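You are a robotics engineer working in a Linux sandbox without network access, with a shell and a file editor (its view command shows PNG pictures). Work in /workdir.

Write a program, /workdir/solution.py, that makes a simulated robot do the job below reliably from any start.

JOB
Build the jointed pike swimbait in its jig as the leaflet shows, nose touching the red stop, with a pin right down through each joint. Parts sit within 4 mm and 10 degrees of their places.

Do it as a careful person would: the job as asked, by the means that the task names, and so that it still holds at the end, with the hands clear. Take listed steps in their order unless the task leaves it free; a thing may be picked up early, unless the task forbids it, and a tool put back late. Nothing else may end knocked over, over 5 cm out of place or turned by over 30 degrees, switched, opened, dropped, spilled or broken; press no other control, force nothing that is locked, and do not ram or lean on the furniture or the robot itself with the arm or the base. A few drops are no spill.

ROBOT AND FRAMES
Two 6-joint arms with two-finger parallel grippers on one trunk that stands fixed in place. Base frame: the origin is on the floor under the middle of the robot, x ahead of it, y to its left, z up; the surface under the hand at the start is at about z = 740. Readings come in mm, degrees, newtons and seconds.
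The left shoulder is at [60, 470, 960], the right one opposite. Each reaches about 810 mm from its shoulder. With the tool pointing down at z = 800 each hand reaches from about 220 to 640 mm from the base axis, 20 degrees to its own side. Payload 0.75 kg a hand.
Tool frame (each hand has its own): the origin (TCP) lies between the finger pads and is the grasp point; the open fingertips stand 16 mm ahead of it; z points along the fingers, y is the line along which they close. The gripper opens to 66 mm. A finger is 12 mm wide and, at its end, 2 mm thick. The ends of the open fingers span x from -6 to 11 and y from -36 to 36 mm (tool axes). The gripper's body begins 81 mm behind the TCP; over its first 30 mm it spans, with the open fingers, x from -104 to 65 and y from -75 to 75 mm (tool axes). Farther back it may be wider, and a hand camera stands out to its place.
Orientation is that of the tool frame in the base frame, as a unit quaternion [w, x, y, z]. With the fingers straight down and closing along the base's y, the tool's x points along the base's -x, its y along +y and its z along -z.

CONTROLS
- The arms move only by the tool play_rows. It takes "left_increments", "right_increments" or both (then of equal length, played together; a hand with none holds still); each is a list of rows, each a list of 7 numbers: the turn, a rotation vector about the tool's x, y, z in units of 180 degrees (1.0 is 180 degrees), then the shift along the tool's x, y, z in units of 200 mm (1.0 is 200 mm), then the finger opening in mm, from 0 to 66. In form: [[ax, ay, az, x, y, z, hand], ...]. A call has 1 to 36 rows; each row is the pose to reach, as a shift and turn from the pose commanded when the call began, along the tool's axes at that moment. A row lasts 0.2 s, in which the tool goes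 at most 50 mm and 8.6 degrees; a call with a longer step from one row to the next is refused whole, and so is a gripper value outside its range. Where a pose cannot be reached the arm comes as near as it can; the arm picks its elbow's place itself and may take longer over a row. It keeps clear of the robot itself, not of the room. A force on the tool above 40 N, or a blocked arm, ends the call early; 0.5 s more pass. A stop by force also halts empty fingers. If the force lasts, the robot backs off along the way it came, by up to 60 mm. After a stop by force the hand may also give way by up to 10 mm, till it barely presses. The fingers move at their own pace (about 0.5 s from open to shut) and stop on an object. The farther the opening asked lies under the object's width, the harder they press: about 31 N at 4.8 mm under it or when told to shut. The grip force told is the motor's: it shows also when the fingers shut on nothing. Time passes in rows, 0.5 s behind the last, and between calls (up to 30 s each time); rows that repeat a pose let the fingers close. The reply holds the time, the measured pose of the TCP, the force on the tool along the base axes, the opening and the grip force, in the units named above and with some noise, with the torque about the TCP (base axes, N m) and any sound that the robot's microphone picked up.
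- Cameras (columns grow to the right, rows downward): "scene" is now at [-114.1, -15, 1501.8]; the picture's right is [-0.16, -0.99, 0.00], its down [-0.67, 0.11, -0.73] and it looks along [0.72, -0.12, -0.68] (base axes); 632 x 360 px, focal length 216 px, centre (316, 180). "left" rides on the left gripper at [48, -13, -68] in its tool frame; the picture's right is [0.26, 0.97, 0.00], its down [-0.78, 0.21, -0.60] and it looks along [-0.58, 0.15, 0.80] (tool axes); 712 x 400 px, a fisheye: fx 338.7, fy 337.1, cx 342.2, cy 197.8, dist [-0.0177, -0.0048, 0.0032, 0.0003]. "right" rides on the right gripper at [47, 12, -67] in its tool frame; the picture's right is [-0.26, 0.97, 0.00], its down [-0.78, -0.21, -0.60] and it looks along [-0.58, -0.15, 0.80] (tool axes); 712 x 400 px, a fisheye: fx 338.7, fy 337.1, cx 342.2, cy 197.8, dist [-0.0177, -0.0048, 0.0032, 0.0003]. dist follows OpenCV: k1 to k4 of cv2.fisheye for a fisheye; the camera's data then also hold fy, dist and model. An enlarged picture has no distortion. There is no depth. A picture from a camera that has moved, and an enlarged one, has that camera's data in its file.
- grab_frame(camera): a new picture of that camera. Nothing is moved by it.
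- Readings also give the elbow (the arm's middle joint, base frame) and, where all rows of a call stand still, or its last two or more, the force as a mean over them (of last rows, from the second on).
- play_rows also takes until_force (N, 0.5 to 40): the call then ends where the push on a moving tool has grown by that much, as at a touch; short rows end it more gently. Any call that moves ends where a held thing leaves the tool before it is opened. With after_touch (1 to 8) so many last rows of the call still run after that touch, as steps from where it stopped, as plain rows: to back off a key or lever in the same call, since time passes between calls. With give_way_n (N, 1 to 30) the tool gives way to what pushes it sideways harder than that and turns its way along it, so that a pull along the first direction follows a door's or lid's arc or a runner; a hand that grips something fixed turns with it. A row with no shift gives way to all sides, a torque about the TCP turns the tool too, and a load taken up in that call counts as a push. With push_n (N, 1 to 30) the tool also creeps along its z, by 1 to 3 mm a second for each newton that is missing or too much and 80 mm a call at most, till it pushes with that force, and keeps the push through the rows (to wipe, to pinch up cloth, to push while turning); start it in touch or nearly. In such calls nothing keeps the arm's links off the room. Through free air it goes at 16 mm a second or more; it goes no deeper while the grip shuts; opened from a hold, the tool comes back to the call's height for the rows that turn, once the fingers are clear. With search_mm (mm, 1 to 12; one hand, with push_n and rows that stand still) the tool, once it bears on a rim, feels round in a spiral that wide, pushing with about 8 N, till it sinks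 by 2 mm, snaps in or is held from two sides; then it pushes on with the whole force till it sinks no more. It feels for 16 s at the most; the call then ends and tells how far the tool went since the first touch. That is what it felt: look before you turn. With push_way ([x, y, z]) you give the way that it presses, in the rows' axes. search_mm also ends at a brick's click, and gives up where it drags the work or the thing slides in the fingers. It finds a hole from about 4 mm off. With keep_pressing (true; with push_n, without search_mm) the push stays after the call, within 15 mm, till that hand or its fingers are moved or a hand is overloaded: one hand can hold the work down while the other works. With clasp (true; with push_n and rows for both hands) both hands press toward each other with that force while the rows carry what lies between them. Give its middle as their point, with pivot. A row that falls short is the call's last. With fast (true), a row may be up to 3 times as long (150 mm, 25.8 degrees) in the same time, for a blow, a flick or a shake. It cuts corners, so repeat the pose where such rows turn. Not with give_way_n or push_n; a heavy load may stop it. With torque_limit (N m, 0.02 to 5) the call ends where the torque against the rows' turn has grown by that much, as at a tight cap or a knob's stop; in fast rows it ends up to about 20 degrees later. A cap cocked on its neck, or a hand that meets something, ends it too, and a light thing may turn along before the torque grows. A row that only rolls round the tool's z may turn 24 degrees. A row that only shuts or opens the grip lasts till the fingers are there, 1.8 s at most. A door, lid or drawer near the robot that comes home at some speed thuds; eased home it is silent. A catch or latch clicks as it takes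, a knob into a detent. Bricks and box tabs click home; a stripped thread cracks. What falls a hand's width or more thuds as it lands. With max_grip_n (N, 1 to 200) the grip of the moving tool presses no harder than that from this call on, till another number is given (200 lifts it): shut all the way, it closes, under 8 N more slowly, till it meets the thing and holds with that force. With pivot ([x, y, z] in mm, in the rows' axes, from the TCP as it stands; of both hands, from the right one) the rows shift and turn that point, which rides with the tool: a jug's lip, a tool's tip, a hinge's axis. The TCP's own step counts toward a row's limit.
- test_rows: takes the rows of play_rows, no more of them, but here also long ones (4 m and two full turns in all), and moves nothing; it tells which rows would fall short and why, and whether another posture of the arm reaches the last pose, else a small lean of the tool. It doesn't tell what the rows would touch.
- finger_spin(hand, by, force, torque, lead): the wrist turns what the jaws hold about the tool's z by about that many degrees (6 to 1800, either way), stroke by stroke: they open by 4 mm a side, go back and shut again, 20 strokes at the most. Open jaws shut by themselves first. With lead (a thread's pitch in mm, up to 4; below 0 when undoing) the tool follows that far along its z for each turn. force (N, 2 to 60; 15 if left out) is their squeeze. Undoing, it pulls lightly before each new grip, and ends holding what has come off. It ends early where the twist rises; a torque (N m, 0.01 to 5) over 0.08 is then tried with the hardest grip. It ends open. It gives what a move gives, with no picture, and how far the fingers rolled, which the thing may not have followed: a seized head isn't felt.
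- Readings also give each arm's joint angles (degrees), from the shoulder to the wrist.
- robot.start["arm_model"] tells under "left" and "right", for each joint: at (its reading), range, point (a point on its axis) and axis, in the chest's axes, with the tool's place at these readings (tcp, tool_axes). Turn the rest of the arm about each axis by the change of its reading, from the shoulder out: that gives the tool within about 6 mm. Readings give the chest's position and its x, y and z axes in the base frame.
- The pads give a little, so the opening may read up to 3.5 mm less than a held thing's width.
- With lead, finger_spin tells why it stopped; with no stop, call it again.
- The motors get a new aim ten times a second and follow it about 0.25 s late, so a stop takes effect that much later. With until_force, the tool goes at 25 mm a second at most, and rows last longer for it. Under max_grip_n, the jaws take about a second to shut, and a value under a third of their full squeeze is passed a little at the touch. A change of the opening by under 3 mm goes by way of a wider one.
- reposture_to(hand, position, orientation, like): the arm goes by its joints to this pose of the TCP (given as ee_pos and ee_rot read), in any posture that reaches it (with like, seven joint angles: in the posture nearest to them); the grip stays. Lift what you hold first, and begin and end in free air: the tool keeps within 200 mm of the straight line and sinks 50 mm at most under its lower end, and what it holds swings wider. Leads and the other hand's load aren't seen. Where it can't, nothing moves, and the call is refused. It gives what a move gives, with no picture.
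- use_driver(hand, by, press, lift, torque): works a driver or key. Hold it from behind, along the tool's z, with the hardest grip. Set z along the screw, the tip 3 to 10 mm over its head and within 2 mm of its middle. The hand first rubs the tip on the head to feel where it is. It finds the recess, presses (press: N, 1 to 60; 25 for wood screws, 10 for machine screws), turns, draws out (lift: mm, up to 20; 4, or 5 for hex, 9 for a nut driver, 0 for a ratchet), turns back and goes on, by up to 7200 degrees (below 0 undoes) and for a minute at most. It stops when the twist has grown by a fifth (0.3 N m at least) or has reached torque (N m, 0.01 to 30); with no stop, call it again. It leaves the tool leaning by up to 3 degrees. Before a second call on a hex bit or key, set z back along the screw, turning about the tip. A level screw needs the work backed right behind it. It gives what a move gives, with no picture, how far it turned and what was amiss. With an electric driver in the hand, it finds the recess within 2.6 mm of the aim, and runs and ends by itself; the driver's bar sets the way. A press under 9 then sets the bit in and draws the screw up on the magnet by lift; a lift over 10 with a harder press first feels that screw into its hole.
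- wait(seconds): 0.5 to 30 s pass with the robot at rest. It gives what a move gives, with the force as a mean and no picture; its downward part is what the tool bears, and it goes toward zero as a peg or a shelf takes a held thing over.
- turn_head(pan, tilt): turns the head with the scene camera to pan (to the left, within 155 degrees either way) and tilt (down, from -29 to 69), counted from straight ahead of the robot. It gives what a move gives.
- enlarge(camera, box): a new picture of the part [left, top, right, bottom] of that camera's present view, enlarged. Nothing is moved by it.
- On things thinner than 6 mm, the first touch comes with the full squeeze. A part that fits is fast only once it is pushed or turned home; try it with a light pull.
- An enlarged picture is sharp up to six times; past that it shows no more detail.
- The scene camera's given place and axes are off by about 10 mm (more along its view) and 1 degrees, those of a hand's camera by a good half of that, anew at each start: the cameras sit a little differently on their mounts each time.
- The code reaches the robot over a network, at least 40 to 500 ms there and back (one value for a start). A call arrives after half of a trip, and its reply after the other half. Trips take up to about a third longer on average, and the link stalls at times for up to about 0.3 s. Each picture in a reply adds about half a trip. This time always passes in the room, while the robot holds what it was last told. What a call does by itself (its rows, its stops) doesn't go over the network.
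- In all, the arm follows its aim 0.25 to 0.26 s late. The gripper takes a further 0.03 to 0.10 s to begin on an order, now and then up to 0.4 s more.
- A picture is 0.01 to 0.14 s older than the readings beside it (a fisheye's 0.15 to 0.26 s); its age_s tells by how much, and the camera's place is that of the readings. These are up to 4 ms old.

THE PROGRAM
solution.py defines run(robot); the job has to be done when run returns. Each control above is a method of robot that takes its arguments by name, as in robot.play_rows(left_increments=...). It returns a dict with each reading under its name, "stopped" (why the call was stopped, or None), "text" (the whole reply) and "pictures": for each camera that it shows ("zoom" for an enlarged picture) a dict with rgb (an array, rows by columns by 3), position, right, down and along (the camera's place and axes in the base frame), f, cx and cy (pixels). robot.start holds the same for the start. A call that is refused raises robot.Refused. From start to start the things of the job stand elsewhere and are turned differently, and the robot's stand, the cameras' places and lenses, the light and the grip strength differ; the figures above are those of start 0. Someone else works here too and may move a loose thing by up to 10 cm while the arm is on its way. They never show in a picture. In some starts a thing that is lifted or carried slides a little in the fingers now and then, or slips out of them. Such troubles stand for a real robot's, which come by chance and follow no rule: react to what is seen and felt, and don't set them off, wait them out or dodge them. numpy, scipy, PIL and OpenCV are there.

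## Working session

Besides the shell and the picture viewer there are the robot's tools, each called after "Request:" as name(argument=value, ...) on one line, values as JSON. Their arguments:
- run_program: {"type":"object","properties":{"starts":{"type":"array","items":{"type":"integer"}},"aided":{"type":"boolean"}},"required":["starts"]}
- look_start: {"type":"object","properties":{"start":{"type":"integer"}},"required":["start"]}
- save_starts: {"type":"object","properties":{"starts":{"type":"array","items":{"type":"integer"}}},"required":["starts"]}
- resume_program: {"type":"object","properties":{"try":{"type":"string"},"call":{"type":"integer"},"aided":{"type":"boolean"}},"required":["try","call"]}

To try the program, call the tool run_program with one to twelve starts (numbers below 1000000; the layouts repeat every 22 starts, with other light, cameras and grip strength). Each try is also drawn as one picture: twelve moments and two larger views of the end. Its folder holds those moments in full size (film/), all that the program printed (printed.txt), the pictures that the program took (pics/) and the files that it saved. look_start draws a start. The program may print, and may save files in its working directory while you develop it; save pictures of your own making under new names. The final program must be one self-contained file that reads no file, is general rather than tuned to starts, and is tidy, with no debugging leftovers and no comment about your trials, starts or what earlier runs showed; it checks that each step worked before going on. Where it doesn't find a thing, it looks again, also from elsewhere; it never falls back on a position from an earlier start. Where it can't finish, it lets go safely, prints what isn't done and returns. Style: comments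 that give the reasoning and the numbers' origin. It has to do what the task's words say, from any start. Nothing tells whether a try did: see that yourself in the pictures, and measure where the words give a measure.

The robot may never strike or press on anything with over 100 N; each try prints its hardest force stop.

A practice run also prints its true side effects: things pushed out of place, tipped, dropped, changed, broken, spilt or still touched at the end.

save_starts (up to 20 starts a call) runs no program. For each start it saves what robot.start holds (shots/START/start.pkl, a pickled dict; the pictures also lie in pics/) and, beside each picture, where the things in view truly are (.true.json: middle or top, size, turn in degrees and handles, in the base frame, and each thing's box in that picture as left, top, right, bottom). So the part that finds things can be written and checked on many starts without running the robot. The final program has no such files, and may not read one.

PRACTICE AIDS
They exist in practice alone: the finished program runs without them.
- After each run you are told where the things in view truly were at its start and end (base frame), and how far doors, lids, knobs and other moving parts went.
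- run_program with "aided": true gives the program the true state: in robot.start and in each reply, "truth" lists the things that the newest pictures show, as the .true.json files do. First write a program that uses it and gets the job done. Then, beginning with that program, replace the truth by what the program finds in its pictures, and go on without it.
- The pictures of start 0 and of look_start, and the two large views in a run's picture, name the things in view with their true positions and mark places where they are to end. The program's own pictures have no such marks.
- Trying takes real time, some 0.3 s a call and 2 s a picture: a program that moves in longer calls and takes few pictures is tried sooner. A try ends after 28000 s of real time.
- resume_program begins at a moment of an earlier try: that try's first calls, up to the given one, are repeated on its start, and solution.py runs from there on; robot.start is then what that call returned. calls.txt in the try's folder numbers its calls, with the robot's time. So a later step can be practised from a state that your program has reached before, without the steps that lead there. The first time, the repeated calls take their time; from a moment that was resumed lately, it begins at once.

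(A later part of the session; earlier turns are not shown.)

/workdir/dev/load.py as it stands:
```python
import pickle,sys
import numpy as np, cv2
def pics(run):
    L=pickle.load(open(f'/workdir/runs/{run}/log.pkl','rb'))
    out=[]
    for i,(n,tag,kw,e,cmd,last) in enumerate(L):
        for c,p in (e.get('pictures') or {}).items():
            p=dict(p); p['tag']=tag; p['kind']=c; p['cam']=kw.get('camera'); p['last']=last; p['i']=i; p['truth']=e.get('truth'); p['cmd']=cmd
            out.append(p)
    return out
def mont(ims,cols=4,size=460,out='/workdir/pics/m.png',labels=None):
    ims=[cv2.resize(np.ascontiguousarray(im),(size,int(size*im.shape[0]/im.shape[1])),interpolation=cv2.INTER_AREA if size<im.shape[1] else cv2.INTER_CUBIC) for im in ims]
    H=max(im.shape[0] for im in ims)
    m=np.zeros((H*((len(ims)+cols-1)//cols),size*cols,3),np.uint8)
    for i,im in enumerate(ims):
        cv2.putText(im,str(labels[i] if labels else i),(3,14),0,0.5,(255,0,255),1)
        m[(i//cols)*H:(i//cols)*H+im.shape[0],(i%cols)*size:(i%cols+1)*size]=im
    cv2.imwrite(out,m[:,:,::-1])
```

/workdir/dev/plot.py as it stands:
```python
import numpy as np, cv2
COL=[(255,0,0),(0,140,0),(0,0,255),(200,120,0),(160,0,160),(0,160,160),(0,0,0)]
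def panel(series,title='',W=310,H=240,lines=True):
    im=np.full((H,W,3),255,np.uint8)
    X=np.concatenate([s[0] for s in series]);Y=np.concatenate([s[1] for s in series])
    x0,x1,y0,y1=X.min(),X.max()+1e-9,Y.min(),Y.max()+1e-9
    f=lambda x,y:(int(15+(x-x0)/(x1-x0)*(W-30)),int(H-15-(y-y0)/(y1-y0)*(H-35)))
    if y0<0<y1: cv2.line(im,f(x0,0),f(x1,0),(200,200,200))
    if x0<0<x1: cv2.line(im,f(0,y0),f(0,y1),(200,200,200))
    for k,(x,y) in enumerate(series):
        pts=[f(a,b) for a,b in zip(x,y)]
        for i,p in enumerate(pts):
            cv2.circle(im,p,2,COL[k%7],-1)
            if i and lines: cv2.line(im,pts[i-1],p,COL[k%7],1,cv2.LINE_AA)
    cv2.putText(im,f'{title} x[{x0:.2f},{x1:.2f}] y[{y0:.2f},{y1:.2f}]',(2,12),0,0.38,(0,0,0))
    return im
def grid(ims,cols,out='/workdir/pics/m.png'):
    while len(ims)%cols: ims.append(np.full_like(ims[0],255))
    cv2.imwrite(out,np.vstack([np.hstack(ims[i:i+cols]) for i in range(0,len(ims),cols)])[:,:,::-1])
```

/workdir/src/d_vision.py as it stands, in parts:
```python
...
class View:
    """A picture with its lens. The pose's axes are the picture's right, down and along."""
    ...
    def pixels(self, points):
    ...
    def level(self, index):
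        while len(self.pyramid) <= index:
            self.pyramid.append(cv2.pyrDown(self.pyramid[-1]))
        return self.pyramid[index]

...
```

View /workdir/pics/m.png

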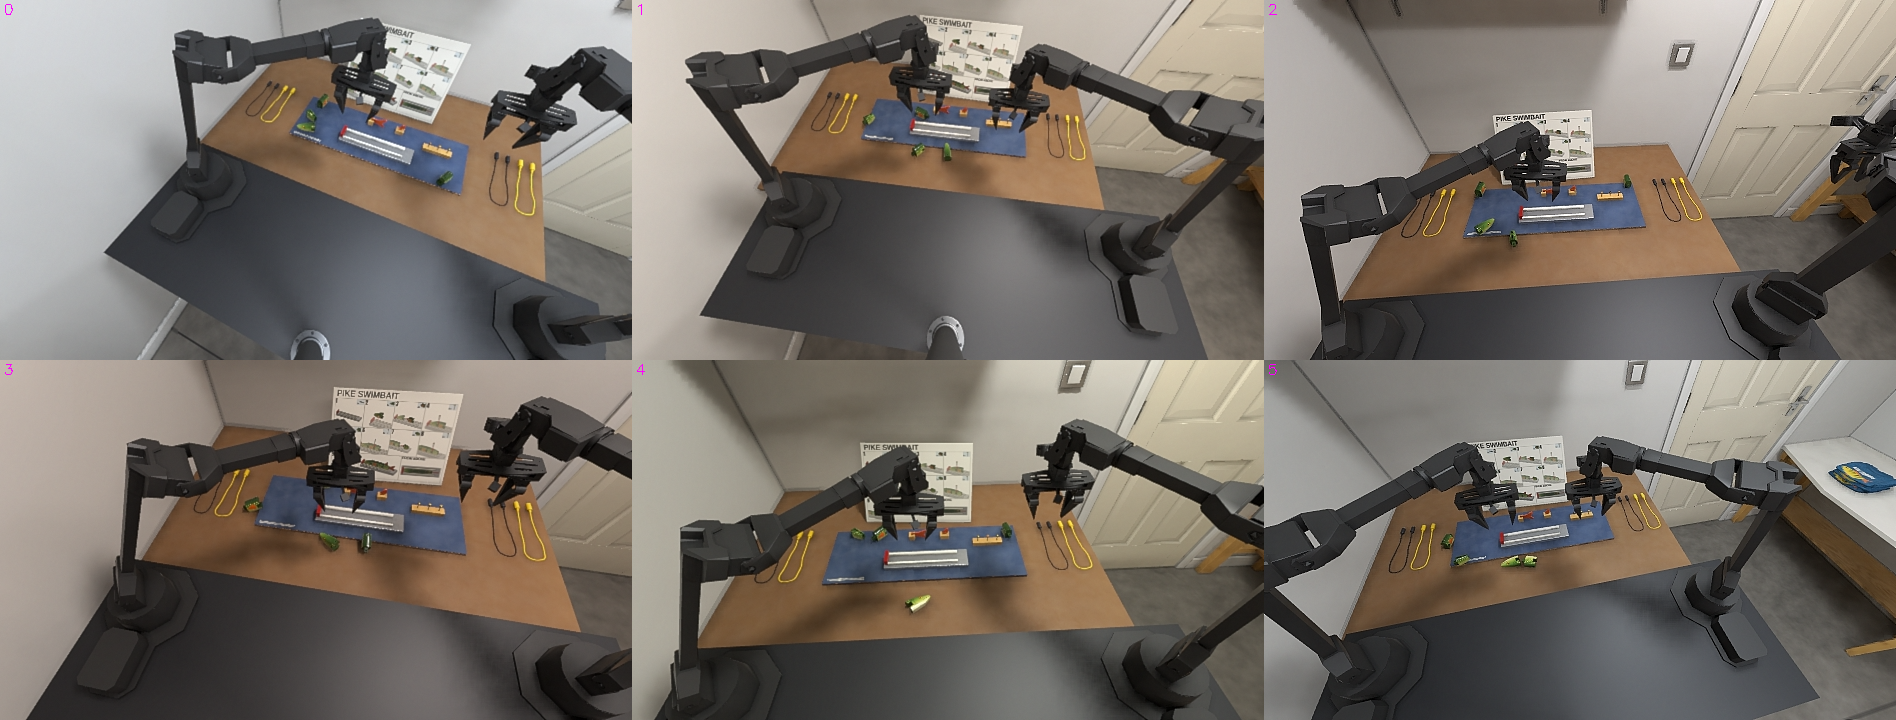

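Request:
run_program(starts=[1,2,3,4,6,7,8,9,10,12,16,18], aided=true)

```text
start 1: the program ran to its end; ended at 10 s after 10 calls; force stops 0; side effects: none; picture: runs/015_start1/film.png
truly, at the start (base frame, mm): pike head middle [455.0, 333.0, 772.0], turned -76.0 degrees; pike chest segment middle [609.0, 330.0, 773.0], turned -9.0 degrees; pike belly segment middle [442.0, -223.0, 773.0], turned 150.0 degrees; pike tail segment middle [519.0, 341.0, 772.0], turned -115.0 degrees; tail fin middle [600.0, 72.0, 774.0], turned -90.0 degrees; swimbait jig middle [485.0, 47.0, 771.0], turned -90.0 degrees; swimbait board middle [530.0, 50.0, 756.0], turned -90.0 degrees; black lead middle [521.0, -415.0, 742.0]; yellow lead middle [520.0, -500.0, 742.0]; black plug middle [646.0, -395.0, 747.0], turned -90.0 degrees; black plug middle [646.0, -435.0, 747.0], turned -90.0 degrees
truly, at the end (base frame, mm): pike head middle [455.0, 333.0, 772.0], turned -76.0 degrees; pike chest segment middle [609.0, 330.0, 773.0], turned -9.0 degrees; pike belly segment middle [442.0, -223.0, 773.0], turned 150.0 degrees; pike tail segment middle [519.0, 341.0, 772.0], turned -115.0 degrees; hinge pin middle [559.0, -139.0, 772.0], turned -90.0 degrees; hinge pin middle [559.0, -174.0, 772.0], turned -90.0 degrees; hinge pin middle [559.0, -209.0, 772.0], turned -90.0 degrees; tail fin middle [600.0, 72.0, 774.0], turned -90.0 degrees; dorsal fin middle [600.0, -22.0, 779.0], turned -90.0 degrees; yellow lead middle [520.0, 515.0, 742.0]; black lead middle [521.0, 600.0, 742.0]; yellow lead middle [520.0, -500.0, 742.0]; black lead middle [521.0, -415.0, 742.0]; yellow plug middle [648.0, -520.0, 747.0], turned -90.0 degrees; black plug middle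 [646.0, 580.0, 747.0], turned -90.0 degrees; yellow plug middle [648.0, 535.0, 747.0], turned -90.0 degrees

start 2: the program ran to its end; ended at 10 s after 10 calls; force stops 0; side effects: none; picture: runs/015_start2/film.png
truly, at the start (base frame, mm): pike head middle [588.0, 174.0, 772.0], turned 177.0 degrees; pike chest segment middle [607.0, 276.0, 773.0], turned -134.0 degrees; pike belly segment middle [382.0, 155.0, 765.0], turned -25.0 degrees; pike tail segment middle [526.0, 433.0, 751.0], turned 34.0 degrees; hinge pin middle [559.0, -139.0, 772.0], turned -90.0 degrees; tail fin middle [600.0, 72.0, 774.0], turned -90.0 degrees; dorsal fin middle [600.0, -22.0, 779.0], turned -90.0 degrees; swimbait jig middle [485.0, 47.0, 771.0], turned -90.0 degrees; swimbait board middle [530.0, 50.0, 756.0], turned -90.0 degrees; black lead middle [521.0, -415.0, 742.0]; black plug middle [646.0, -395.0, 747.0], turned -90.0 degrees; yellow lead middle [520.0, -500.0, 742.0]
truly, at the end (base frame, mm): pike head middle [588.0, 174.0, 772.0], turned 177.0 degrees; pike chest segment middle [607.0, 276.0, 773.0], turned -134.0 degrees; pike belly segment middle [382.0, 155.0, 765.0], turned -25.0 degrees; pike tail segment middle [526.0, 433.0, 751.0], turned 34.0 degrees; hinge pin middle [559.0, -139.0, 772.0], turned -90.0 degrees; tail fin middle [600.0, 72.0, 774.0], turned -90.0 degrees; dorsal fin middle [600.0, -22.0, 779.0], turned -90.0 degrees; yellow lead middle [520.0, 515.0, 742.0]; black lead middle [521.0, 600.0, 742.0]; yellow lead middle [520.0, -500.0, 742.0]; black lead middle [521.0, -415.0, 742.0]; yellow plug middle [648.0, 535.0, 747.0], turned -90.0 degrees; yellow plug middle [648.0, 495.0, 747.0], turned -90.0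 degrees; yellow plug middle [648.0, -520.0, 747.0], turned -90.0 degrees; black plug middle [646.0, 620.0, 747.0], turned -90.0 degrees; yellow plug middle [648.0, -480.0, 747.0], turned -90.0 degrees

start 3: the program ran to its end; ended at 14 s after 10 calls; force stops 0; side effects: none; picture: runs/015_start3/film.png
truly, at the start (base frame, mm): pike head middle [402.0, 339.0, 771.0], turned 150.0 degrees; pike chest segment middle [484.0, 357.0, 773.0], turned 95.0 degrees; pike belly segment middle [440.0, -220.0, 773.0], turned 14.0 degrees; pike tail segment middle [447.0, 267.0, 772.0], turned -49.0 degrees; hinge pin middle [559.0, -139.0, 772.0], turned -90.0 degrees; hinge pin middle [559.0, -174.0, 772.0], turned -90.0 degrees; hinge pin middle [559.0, -209.0, 772.0], turned -90.0 degrees; tail fin middle [600.0, 73.0, 774.0], turned -90.0 degrees; dorsal fin middle [600.0, -22.0, 779.0], turned -90.0 degrees; swimbait jig middle [485.0, 48.0, 771.0], turned -90.0 degrees; swimbait board middle [530.0, 50.0, 756.0], turned -90.0 degrees; black lead middle [521.0, -415.0, 742.0]; yellow lead middle [521.0, -500.0, 742.0]; black plug middle [646.0, -395.0, 747.0], turned -90.0 degrees
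truly, at the end (base frame, mm): pike head middle [402.0, 339.0, 771.0], turned 150.0 degrees; pike chest segment middle [484.0, 357.0, 773.0], turned 95.0 degrees; pike belly segment middle [440.0, -220.0, 773.0], turned 14.0 degrees; pike tail segment middle [447.0, 267.0, 772.0], turned -49.0 degrees; hinge pin middle [559.0, -139.0, 772.0], turned -90.0 degrees; hinge pin middle [559.0, -174.0, 772.0], turned -90.0 degrees; tail fin middle [600.0, 73.0, 774.0], turned -90.0 degrees; dorsal fin middle [600.0, -22.0, 779.0], turned -90.0 degrees; black lead middle [520.0, 600.0, 742.0]; yellow lead middle [521.0, -500.0, 742.0]; yellow lead middle [520.0, 515.0, 742.0]; black lead middle [521.0, -415.0, 742.0]; yellow plug middle [648.0, -520.0, 747.0], turned -90.0 degrees; yellow plug middle [648.0, -480.0, 747.0], turned -90.0 degrees; black plug middle [646.0, -435.0, 747.0], turned -90.0 degrees; black plug middle [646.0, -395.0, 747.0], turned -90.0 degrees

start 4: the program ran to its end; ended at 10 s after 10 calls; force stops 0; side effects: none; picture: runs/015_start4/film.png
truly, at the start (base frame, mm): pike head middle [387.0, 75.0, 765.0], turned -167.0 degrees; pike chest segment middle [562.0, 203.0, 773.0], turned 66.0 degrees; pike belly segment middle [373.0, 193.0, 762.0], turned -39.0 degrees; pike tail segment middle [500.0, 429.0, 772.0], turned -30.0 degrees; hinge pin middle [559.0, -89.0, 772.0], turned -90.0 degrees; hinge pin middle [559.0, -124.0, 772.0], turned -90.0 degrees; hinge pin middle [559.0, -159.0, 772.0], turned -90.0 degrees; tail fin middle [600.0, 122.0, 774.0], turned -90.0 degrees; dorsal fin middle [600.0, 28.0, 779.0], turned -90.0 degrees; swimbait jig middle [485.0, 97.0, 771.0], turned -90.0 degrees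; swimbait board middle [530.0, 100.0, 756.0], turned -90.0 degrees; black lead middle [521.0, -365.0, 742.0]
truly, at the end (base frame, mm): pike head middle [387.0, 75.0, 765.0], turned -167.0 degrees; pike chest segment middle [562.0, 203.0, 773.0], turned 66.0 degrees; pike belly segment middle [373.0, 193.0, 762.0], turned -39.0 degrees; pike tail segment middle [500.0, 429.0, 772.0], turned -30.0 degrees; hinge pin middle [559.0, -89.0, 772.0], turned -90.0 degrees; hinge pin middle [559.0, -124.0, 772.0], turned -90.0 degrees; hinge pin middle [559.0, -159.0, 772.0], turned -90.0 degrees; tail fin middle [600.0, 122.0, 774.0], turned -90.0 degrees; dorsal fin middle [600.0, 28.0, 779.0], turned -90.0 degrees; yellow lead middle [520.0, 565.0, 742.0]; yellow lead middle [520.0, -450.0, 742.0]; black lead middle [521.0, 650.0, 742.0]; black lead middle [521.0, -365.0, 742.0]; yellow plug middle [648.0, 545.0, 747.0], turned -90.0 degrees; yellow plug middle [648.0, -470.0, 747.0], turned -90.0 degrees; yellow plug middle [648.0, -430.0, 747.0], turned -90.0 degrees

start 6: the program ran to its end; ended at 11 s after 10 calls; force stops 0; side effects: none; picture: runs/015_start6/film.png
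truly, at the start (base frame, mm): pike head middle [369.0, 293.0, 752.0], turned 55.0 degrees; pike chest segment middle [556.0, 302.0, 773.0], turned -5.0 degrees; pike belly segment middle [550.0, -278.0, 773.0], turned -83.0 degrees; pike tail segment middle [395.0, 129.0, 761.0], turned 99.0 degrees; hinge pin middle [559.0, -174.0, 772.0], turned -90.0 degrees; hinge pin middle [559.0, -209.0, 772.0], turned -90.0 degrees; tail fin middle [600.0, 72.0, 774.0], turned -90.0 degrees; dorsal fin middle [600.0, -22.0, 779.0], turned -90.0 degrees; swimbait jig middle [485.0, 47.0, 771.0], turned -90.0 degrees; swimbait board middle [530.0, 50.0, 756.0], turned -90.0 degrees; black lead middle [521.0, -415.0, 742.0]; black plug middle [646.0, -395.0, 747.0], turned -90.0 degrees; yellow lead middle [520.0, -500.0, 742.0]; black plug middle [646.0, -435.0, 747.0], turned -90.0 degrees; yellow plug middle [648.0, -480.0, 747.0], turned -90.0 degrees
truly, at the end (base frame, mm): pike head middle [369.0, 293.0, 752.0], turned 55.0 degrees; pike chest segment middle [556.0, 302.0, 773.0], turned -5.0 degrees; pike belly segment middle [550.0, -278.0, 773.0], turned -83.0 degrees; pike tail segment middle [395.0, 129.0, 761.0], turned 99.0 degrees; hinge pin middle [559.0, -139.0, 772.0], turned -90.0 degrees; hinge pin middle [559.0, -174.0, 772.0], turned -90.0 degrees; hinge pin middle [559.0, -209.0, 772.0], turned -90.0 degrees; tail fin middle [600.0, 72.0, 774.0], turned -90.0 degrees; dorsal fin middle [600.0, -22.0, 779.0], turned -90.0 degrees; yellow lead middle [520.0, 515.0, 742.0]; black lead middle [521.0, 600.0, 742.0]; yellow lead middle [520.0, -500.0, 742.0]; black lead middle [521.0, -415.0, 742.0]; yellow plug middle [648.0, 535.0, 747.0], turned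 -90.0 degrees; black plug middle [646.0, 580.0, 747.0], turned -90.0 degrees; yellow plug middle [648.0, -520.0, 747.0], turned -90.0 degrees

start 7: the program ran to its end; ended at 12 s after 10 calls; force stops 0; side effects: none; picture: runs/015_start7/film.png
truly, at the start (base frame, mm): pike head middle [446.0, 310.0, 772.0], turned 139.0 degrees; pike chest segment middle [624.0, 370.0, 773.0], turned -8.0 degrees; pike belly segment middle [629.0, -263.0, 773.0], turned -1.0 degrees; pike tail segment middle [382.0, 202.0, 763.0], turned 11.0 degrees; tail fin middle [600.0, 72.0, 774.0], turned -90.0 degrees; dorsal fin middle [600.0, -22.0, 779.0], turned -90.0 degrees; swimbait jig middle [485.0, 47.0, 771.0], turned -90.0 degrees; swimbait board middle [530.0, 50.0, 756.0], turned -90.0 degrees
truly, at the end (base frame, mm): pike head middle [446.0, 310.0, 772.0], turned 139.0 degrees; pike chest segment middle [624.0, 370.0, 773.0], turned -8.0 degrees; pike belly segment middle [629.0, -263.0, 773.0], turned -1.0 degrees; pike tail segment middle [382.0, 202.0, 763.0], turned 11.0 degrees; hinge pin middle [559.0, -139.0, 772.0], turned -90.0 degrees; hinge pin middle [559.0, -174.0, 772.0], turned -90.0 degrees; tail fin middle [600.0, 72.0, 774.0], turned -90.0 degrees; dorsal fin middle [600.0, -22.0, 779.0], turned -90.0 degrees; black lead middle [521.0, 600.0, 742.0]; yellow lead middle [520.0, 515.0, 742.0]; yellow lead middle [520.0, -500.0, 742.0]; black lead middle [521.0, -415.0, 742.0]; yellow plug middle [648.0, -520.0, 747.0], turned -90.0 degrees; yellow plug middle [648.0, -480.0, 747.0], turned -90.0 degrees; black plug middle [646.0, -435.0, 747.0], turned -90.0 degrees

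start 8: the program ran to its end; ended at 10 s after 10 calls; force stops 0; side effects: none; picture: runs/015_start8/film.png
truly, at the start (base frame, mm): pike head middle [385.0, 85.0, 761.0], turned -127.0 degrees; pike chest segment middle [478.0, 366.0, 766.0], turned -71.0 degrees; pike belly segment middle [385.0, -34.0, 766.0], turned 5.0 degrees; pike tail segment middle [625.0, 121.0, 772.0], turned 125.0 degrees; hinge pin middle [559.0, -189.0, 772.0], turned -90.0 degrees; hinge pin middle [559.0, -224.0, 772.0], turned -90.0 degrees; tail fin middle [600.0, 22.0, 774.0], turned -90.0 degrees; dorsal fin middle [600.0, -72.0, 779.0], turned -90.0 degrees; swimbait jig middle [485.0, -3.0, 771.0], turned -90.0 degrees; swimbait board middle [530.0, 0.0, 756.0], turned -90.0 degrees; black lead middle [521.0, -465.0, 742.0]; yellow lead middle [520.0, -550.0, 742.0]; black plug middle [646.0, -445.0, 747.0], turned -90.0 degrees
truly, at the end (base frame, mm): pike head middle [385.0, 85.0, 761.0], turned -127.0 degrees; pike chest segment middle [478.0, 366.0, 766.0], turned -71.0 degrees; pike belly segment middle [385.0, -34.0, 766.0], turned 5.0 degrees; pike tail segment middle [625.0, 121.0, 772.0], turned 125.0 degrees; tail fin middle [600.0, 22.0, 774.0], turned -90.0 degrees; dorsal fin middle [600.0, -72.0, 779.0], turned -90.0 degrees; black lead middle [521.0, 550.0, 742.0]; yellow lead middle [520.0, -550.0, 742.0]; yellow lead middle [520.0, 465.0, 742.0]; black lead middle [521.0, -465.0, 742.0]; black plug middle [646.0, 570.0, 747.0], turned -90.0 degrees; black plug middle [646.0, 530.0, 747.0], turned -90.0 degrees; yellow plug middle [648.0, -570.0, 747.0], turned -90.0 degrees; yellow plug middle [648.0, -530.0, 747.0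], turned -90.0 degrees; yellow plug middle [648.0, 485.0, 747.0], turned -90.0 degrees; black plug middle [646.0, -485.0, 747.0], turned -90.0 degrees

start 9: the program ran to its end; ended at 10 s after 10 calls; force stops 0; side effects: none; picture: runs/015_start9/film.png
truly, at the start (base frame, mm): pike head middle [329.0, 71.0, 752.0], turned 127.0 degrees; pike chest segment middle [606.0, 225.0, 773.0], turned -43.0 degrees; pike belly segment middle [595.0, -254.0, 773.0], turned 10.0 degrees; pike tail segment middle [616.0, 305.0, 772.0], turned -118.0 degrees; hinge pin middle [559.0, -174.0, 772.0], turned -90.0 degrees; tail fin middle [600.0, 72.0, 774.0], turned -90.0 degrees; dorsal fin middle [600.0, -22.0, 779.0], turned -90.0 degrees; swimbait jig middle [485.0, 47.0, 771.0], turned -90.0 degrees; swimbait board middle [530.0, 50.0, 756.0], turned -90.0 degrees; black lead middle [521.0, -415.0, 742.0]; yellow lead middle [520.0, -500.0, 742.0]; black plug middle [646.0, -395.0, 747.0], turned -90.0 degrees; black plug middle [646.0, -435.0, 747.0], turned -90.0 degrees
truly, at the end (base frame, mm): pike head middle [329.0, 71.0, 752.0], turned 127.0 degrees; pike chest segment middle [606.0, 225.0, 773.0], turned -43.0 degrees; pike belly segment middle [595.0, -254.0, 773.0], turned 10.0 degrees; pike tail segment middle [616.0, 305.0, 772.0], turned -118.0 degrees; hinge pin middle [559.0, -139.0, 772.0], turned -90.0 degrees; tail fin middle [600.0, 72.0, 774.0], turned -90.0 degrees; dorsal fin middle [600.0, -22.0, 779.0], turned -90.0 degrees; black lead middle [521.0, 600.0, 742.0]; yellow lead middle [520.0, 515.0, 742.0]; yellow lead middle [520.0, -500.0, 742.0]; black lead middle [521.0, -415.0, 742.0]; black plug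 middle [646.0, 580.0, 747.0], turned -90.0 degrees; yellow plug middle [648.0, 535.0, 747.0], turned -90.0 degrees; yellow plug middle [648.0, -520.0, 747.0], turned -90.0 degrees; black plug middle [646.0, 620.0, 747.0], turned -90.0 degrees; yellow plug middle [648.0, -480.0, 747.0], turned -90.0 degrees

start 10: the program ran to its end; ended at 10 s after 10 calls; force stops 0; side effects: none; picture: runs/015_start10/film.png
truly, at the start (base frame, mm): pike head middle [556.0, 422.0, 761.0], turned 30.0 degrees; pike chest segment middle [488.0, 433.0, 754.0], turned 23.0 degrees; pike belly segment middle [441.0, -239.0, 773.0], turned -97.0 degrees; pike tail segment middle [414.0, 298.0, 772.0], turned -161.0 degrees; hinge pin middle [559.0, -139.0, 772.0], turned -90.0 degrees; hinge pin middle [559.0, -174.0, 772.0], turned -90.0 degrees; hinge pin middle [559.0, -209.0, 772.0], turned -90.0 degrees; tail fin middle [600.0, 72.0, 774.0], turned -90.0 degrees; dorsal fin middle [600.0, -22.0, 779.0], turned -90.0 degrees; swimbait jig middle [485.0, 47.0, 771.0], turned -90.0 degrees; swimbait board middle [530.0, 50.0, 756.0], turned -90.0 degrees; black lead middle [521.0, -415.0, 742.0]; yellow lead middle [520.0, -500.0, 742.0]; black plug middle [646.0, -395.0, 747.0], turned -90.0 degrees
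truly, at the end (base frame, mm): pike head middle [556.0, 422.0, 761.0], turned 30.0 degrees; pike chest segment middle [488.0, 433.0, 754.0], turned 23.0 degrees; pike belly segment middle [441.0, -239.0, 773.0], turned -97.0 degrees; pike tail segment middle [414.0, 298.0, 772.0], turned -161.0 degrees; hinge pin middle [559.0, -139.0, 772.0], turned -90.0 degrees; tail fin middle [600.0, 72.0, 774.0], turned -90.0 degrees; dorsal fin middle [600.0, -22.0, 779.0], turned -90.0 degrees; yellow lead middle [520.0, 515.0, 742.0]; black lead middle [521.0, 600.0, 742.0]; yellow lead middle [520.0, -500.0, 742.0]; black lead middle [521.0, -415.0, 742.0]; black plug middle [646.0, 580.0, 747.0], turned -90.0 degrees; yellow plug middle [648.0, 535.0, 747.0], turned -90.0 degrees; yellow plug middle [648.0, -520.0, 747.0], turned -90.0 degrees; yellow plug middle [648.0, 495.0, 747.0], turned -90.0 degrees; black plug middle [646.0, 620.0, 747.0], turned -90.0 degrees

start 12: the program ran to its end; ended at 11 s after 10 calls; force stops 0; side effects: none; picture: runs/015_start12/film.png
truly, at the start (base frame, mm): pike head middle [374.0, 257.0, 762.0], turned 27.0 degrees; pike chest segment middle [387.0, 66.0, 762.0], turned -85.0 degrees; pike belly segment middle [458.0, -197.0, 773.0], turned 14.0 degrees; pike tail segment middle [619.0, 375.0, 772.0], turned -97.0 degrees; tail fin middle [600.0, 72.0, 774.0], turned -90.0 degrees; dorsal fin middle [600.0, -22.0, 779.0], turned -90.0 degrees; swimbait jig middle [485.0, 47.0, 771.0], turned -90.0 degrees; swimbait board middle [530.0, 50.0, 756.0], turned -90.0 degrees
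truly, at the end (base frame, mm): pike head middle [374.0, 257.0, 762.0], turned 27.0 degrees; pike chest segment middle [387.0, 66.0, 762.0], turned -85.0 degrees; pike belly segment middle [458.0, -197.0, 773.0], turned 14.0 degrees; pike tail segment middle [619.0, 375.0, 772.0], turned -97.0 degrees; hinge pin middle [559.0, -139.0, 772.0], turned -90.0 degrees; hinge pin middle [559.0, -174.0, 772.0], turned -90.0 degrees; tail fin middle [600.0, 72.0, 774.0], turned -90.0 degrees; dorsal fin middle [600.0, -22.0, 779.0], turned -90.0 degrees; yellow lead middle [520.0, 515.0, 742.0]; black lead middle [521.0, 600.0, 742.0]; yellow lead middle [520.0, -500.0, 742.0]; black lead middle [521.0, -415.0, 742.0]; yellow plug middle [648.0, -520.0, 747.0], turned -90.0 degrees; yellow plug middle [648.0, -480.0, 747.0], turned -90.0 degrees; black plug middle [646.0, -435.0, 747.0], turned -90.0 degrees

start 16: the program ran to its end; ended at 12 s after 10 calls; force stops 0; side effects: none; picture: runs/015_start16/film.png
truly, at the start (base frame, mm): pike head middle [407.0, 291.0, 772.0], turned 54.0 degrees; pike chest segment middle [572.0, 289.0, 773.0], turned -9.0 degrees; pike belly segment middle [372.0, 95.0, 762.0], turned -109.0 degrees; pike tail segment middle [607.0, 371.0, 772.0], turned -136.0 degrees; hinge pin middle [559.0, -139.0, 772.0], turned -90.0 degrees; hinge pin middle [559.0, -174.0, 772.0], turned -90.0 degrees; hinge pin middle [559.0, -209.0, 772.0], turned -90.0 degrees; tail fin middle [600.0, 72.0, 774.0], turned -90.0 degrees; dorsal fin middle [600.0, -22.0, 779.0], turned -90.0 degrees; swimbait jig middle [485.0, 47.0, 771.0], turned -90.0 degrees; swimbait board middle [530.0, 50.0, 756.0], turned -90.0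 degrees; yellow lead middle [520.0, -500.0, 742.0]; yellow lead middle [520.0, 515.0, 742.0]
truly, at the end (base frame, mm): pike head middle [407.0, 291.0, 772.0], turned 54.0 degrees; pike chest segment middle [572.0, 289.0, 773.0], turned -9.0 degrees; pike belly segment middle [372.0, 95.0, 762.0], turned -109.0 degrees; pike tail segment middle [607.0, 371.0, 772.0], turned -136.0 degrees; hinge pin middle [559.0, -139.0, 772.0], turned -90.0 degrees; hinge pin middle [559.0, -174.0, 772.0], turned -90.0 degrees; hinge pin middle [559.0, -209.0, 772.0], turned -90.0 degrees; tail fin middle [600.0, 72.0, 774.0], turned -90.0 degrees; dorsal fin middle [600.0, -22.0, 779.0], turned -90.0 degrees; black lead middle [521.0, 600.0, 742.0]; yellow lead middle [520.0, 515.0, 742.0]; yellow lead middle [520.0, -500.0, 742.0]; black lead middle [521.0, -415.0, 742.0]; black plug middle [646.0, 580.0, 747.0], turned -90.0 degrees; black plug middle [646.0, 620.0, 747.0], turned -90.0 degrees; yellow plug middle [648.0, -520.0, 747.0], turned -90.0 degrees

start 18: the program ran to its end; ended at 9 s after 10 calls; force stops 0; side effects: none; picture: runs/015_start18/film.png
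truly, at the start (base frame, mm): pike head middle [370.0, 156.0, 752.0], turned -80.0 degrees; pike chest segment middle [538.0, 409.0, 762.0], turned 165.0 degrees; pike belly segment middle [364.0, 84.0, 753.0], turned -108.0 degrees; pike tail segment middle [417.0, 341.0, 772.0], turned -68.0 degrees; tail fin middle [600.0, 72.0, 774.0], turned -90.0 degrees; dorsal fin middle [600.0, -22.0, 779.0], turned -90.0 degrees; swimbait jig middle [485.0, 47.0, 771.0], turned -90.0 degrees; swimbait board middle [530.0, 50.0, 756.0], turned -90.0 degrees; black lead middle [521.0, -415.0, 742.0]
truly, at the end (base frame, mm): pike head middle [370.0, 156.0, 752.0], turned -80.0 degrees; pike chest segment middle [538.0, 409.0, 762.0], turned 165.0 degrees; pike belly segment middle [364.0, 84.0, 753.0], turned -108.0 degrees; pike tail segment middle [417.0, 341.0, 772.0], turned -68.0 degrees; hinge pin middle [559.0, -139.0, 772.0], turned -90.0 degrees; hinge pin middle [559.0, -174.0, 772.0], turned -90.0 degrees; hinge pin middle [559.0, -209.0, 772.0], turned -90.0 degrees; tail fin middle [600.0, 72.0, 774.0], turned -90.0 degrees; dorsal fin middle [600.0, -22.0, 779.0], turned -90.0 degrees; yellow lead middle [520.0, 515.0, 742.0]; black lead middle [521.0, 600.0, 742.0]; yellow lead middle [520.0, -500.0, 742.0]; black lead middle [521.0, -415.0, 742.0]; yellow plug middle [648.0, -520.0, 747.0], turned -90.0 degrees; yellow plug middle [648.0, -480.0, 747.0], turned -90.0 degrees; black plug middle [646.0, -435.0, 747.0], turned -90.0 degrees
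```

```bash
cd /workdir && ls runs | tail -12 && python3 - <<'E'
exec(open('/workdir/dev/base.py').read())
ims=[]
for s in (2,3,8,9,10,18):
    L=pickle.load(open(f'runs/015_start{s}/log.pkl','rb'))
    print(s,[p['rgb'].shape[:2] for p in L])
    ims+= [p['rgb'] for p in L[2:6]]
mont(ims,8,240)
L=pickle.load(open(f'runs/015_start18/log.pkl','rb'))
mont([L[0]['rgb'],L[1]['rgb'],L[-1]['rgb']],3,632,out='/workdir/pics/m2.png')
E
```

```text
015_start1
015_start10
015_start12
015_start16
015_start18
015_start2
015_start3
015_start4
015_start6
015_start7
015_start8
015_start9
2 [(360, 632), (360, 632), (360, 632), (360, 632), (360, 632), (360, 632), (360, 632)]
3 [(360, 632), (360, 632), (360, 632), (360, 632), (360, 632), (360, 632), (360, 632)]
8 [(360, 632), (360, 632), (360, 632), (360, 632), (360, 632), (360, 632), (360, 632)]
9 [(360, 632), (360, 632), (360, 632), (360, 632), (360, 632), (360, 632), (360, 632)]
10 [(360, 632), (360, 632), (360, 632), (360, 632), (360, 632), (360, 632), (360, 632)]
18 [(360, 632), (360, 632), (360, 632), (360, 632), (360, 632), (360, 632), (360, 632)]
```

View /workdir/pics/m.png

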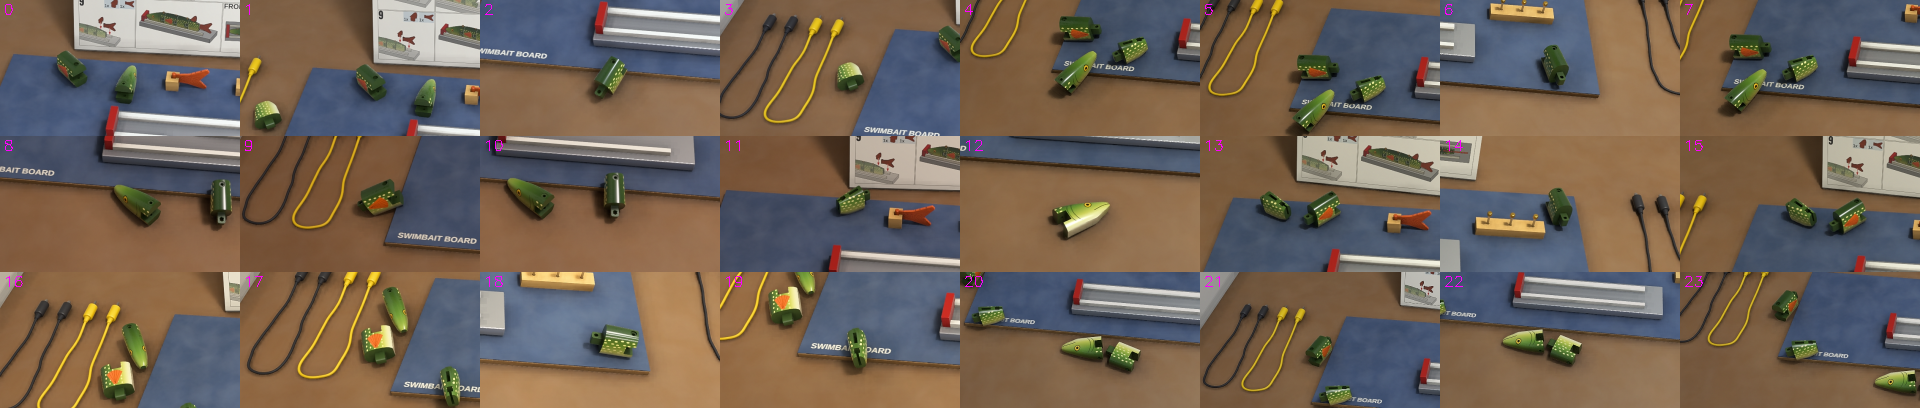

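View /workdir/pics/m2.png

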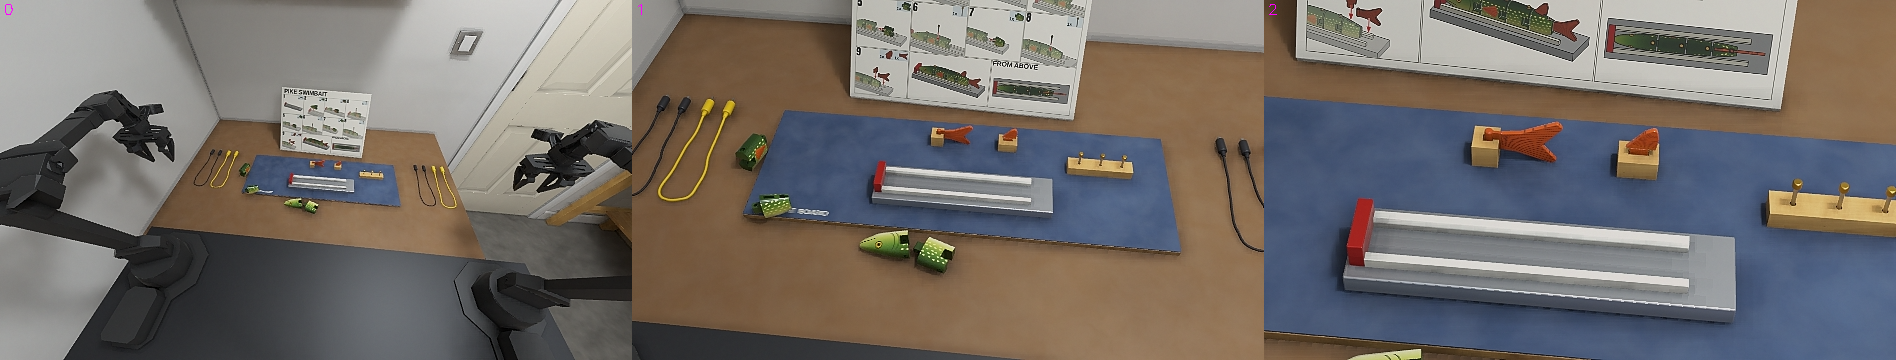

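```bash
cd /workdir && python3 - <<'E'
exec(open('/workdir/dev/base.py').read())
for s in (1,2,3,4,6,7,8,9,10,12,16,18):
    L=pickle.load(open(f'runs/015_start{s}/log.pkl','rb'))
    v=View(L[1]); c=cv2.GaussianBlur(v.level(0),(0,0),1.5)
    b=[t for t in L[0]['truth'] if 'board' in t['name']][0]['centre']
    out=[]
    for p in ([540,b[1]-100,751],[300,50,740]):
        u=np.int32(v.pixels(np.array(p,float))); out.append(c[u[1],u[0]])
    g=c[(c[...,1]>0.12)&(c[...,2]>0.15)]
    lf=[t for t in L[0]['truth'] if 'leaflet' in t['name']]
    print(s,'mat',out[0],'table',out[1],'green',np.percentile(g,[20,50,80],axis=0).T[1:].ravel(),len(g),[(t['centre'],t['size'],t.get('yaw'),t.get('tilt'),t.get('foot_top_z')) for t in lf])
E
```

```text
Traceback (most recent call last):
  File "<stdin>", line 5, in <module>
IndexError: list index out of range
```

```bash
cd /workdir && python3 - <<'E'
exec(open('/workdir/dev/base.py').read())
np.set_printoptions(precision=2)
for s in (1,2,3,4,6,7,8,9,10,12,16,18):
    L=pickle.load(open(f'runs/015_start{s}/log.pkl','rb'))
    v=View(L[1]); c=cv2.GaussianBlur(v.level(0),(0,0),1.5)
    T={t['name']:t for p in L for t in p['truth']}
    out=[]
    for p in ([540,-50,751],[300,50,740]):
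        u=np.int32(v.pixels(np.array(p,float))); out.append(c[u[1],u[0]])
    g=c[(c[...,1]>0.12)&(c[...,2]>0.15)]
    t=T.get('swimbait leaflet')
    print(s,'mat',out[0],'table',out[1],'green',np.percentile(g,[20,50,80],axis=0).T[1:].ravel(),len(g),t and (t['centre'],t['size'],t.get('yaw'),t.get('tilt'),t.get('foot_top_z')))
E
```

```text
1 mat [ 3.9   0.03 -0.05] table [ 3.65 -0.22  0.38] green [0.19 0.28 0.32 0.28 0.41 0.53] 2414 None
2 mat [ 3.5   0.19 -0.38] table [ 3.62 -0.24  0.38] green [0.17 0.24 0.29 0.28 0.37 0.47] 2719 None
3 mat [ 3.58  0.1  -0.17] table [ 3.57 -0.26  0.45] green [0.18 0.24 0.31 0.35 0.49 0.72] 3211 None
4 mat [ 3.55  0.13 -0.29] table [ 3.63 -0.26  0.42] green [0.15 0.22 0.27 0.39 0.5  0.62] 1726 None
6 mat [4.08 0.   0.01] table [ 3.64 -0.25  0.47] green [0.16 0.24 0.29 0.34 0.53 0.66] 1725 None
7 mat [ 4.13 -0.01  0.02] table [ 3.62 -0.26  0.43] green [0.18 0.25 0.29 0.36 0.47 0.61] 2292 None
8 mat [ 3.9  -0.05  0.09] table [ 3.52 -0.31  0.48] green [0.15 0.2  0.23 0.38 0.51 0.67] 2180 None
9 mat [ 3.46  0.16 -0.3 ] table [ 3.44 -0.24  0.43] green [0.16 0.23 0.28 0.35 0.47 0.64] 2263 None
10 mat [ 3.57  0.12 -0.24] table [ 3.66 -0.27  0.5 ] green [0.15 0.19 0.25 0.44 0.61 0.74] 2579 None
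12 mat [ 3.45  0.13 -0.32] table [ 3.54 -0.3   0.45] green [0.16 0.22 0.26 0.31 0.44 0.59] 1857 None
16 mat [ 3.52  0.11 -0.27] table [ 3.62 -0.31  0.51] green [0.18 0.23 0.27 0.47 0.54 0.63] 1899 None
18 mat [ 3.45  0.19 -0.38] table [ 3.54 -0.22  0.38] green [0.16 0.23 0.3  0.39 0.55 0.68] 2173 None
```

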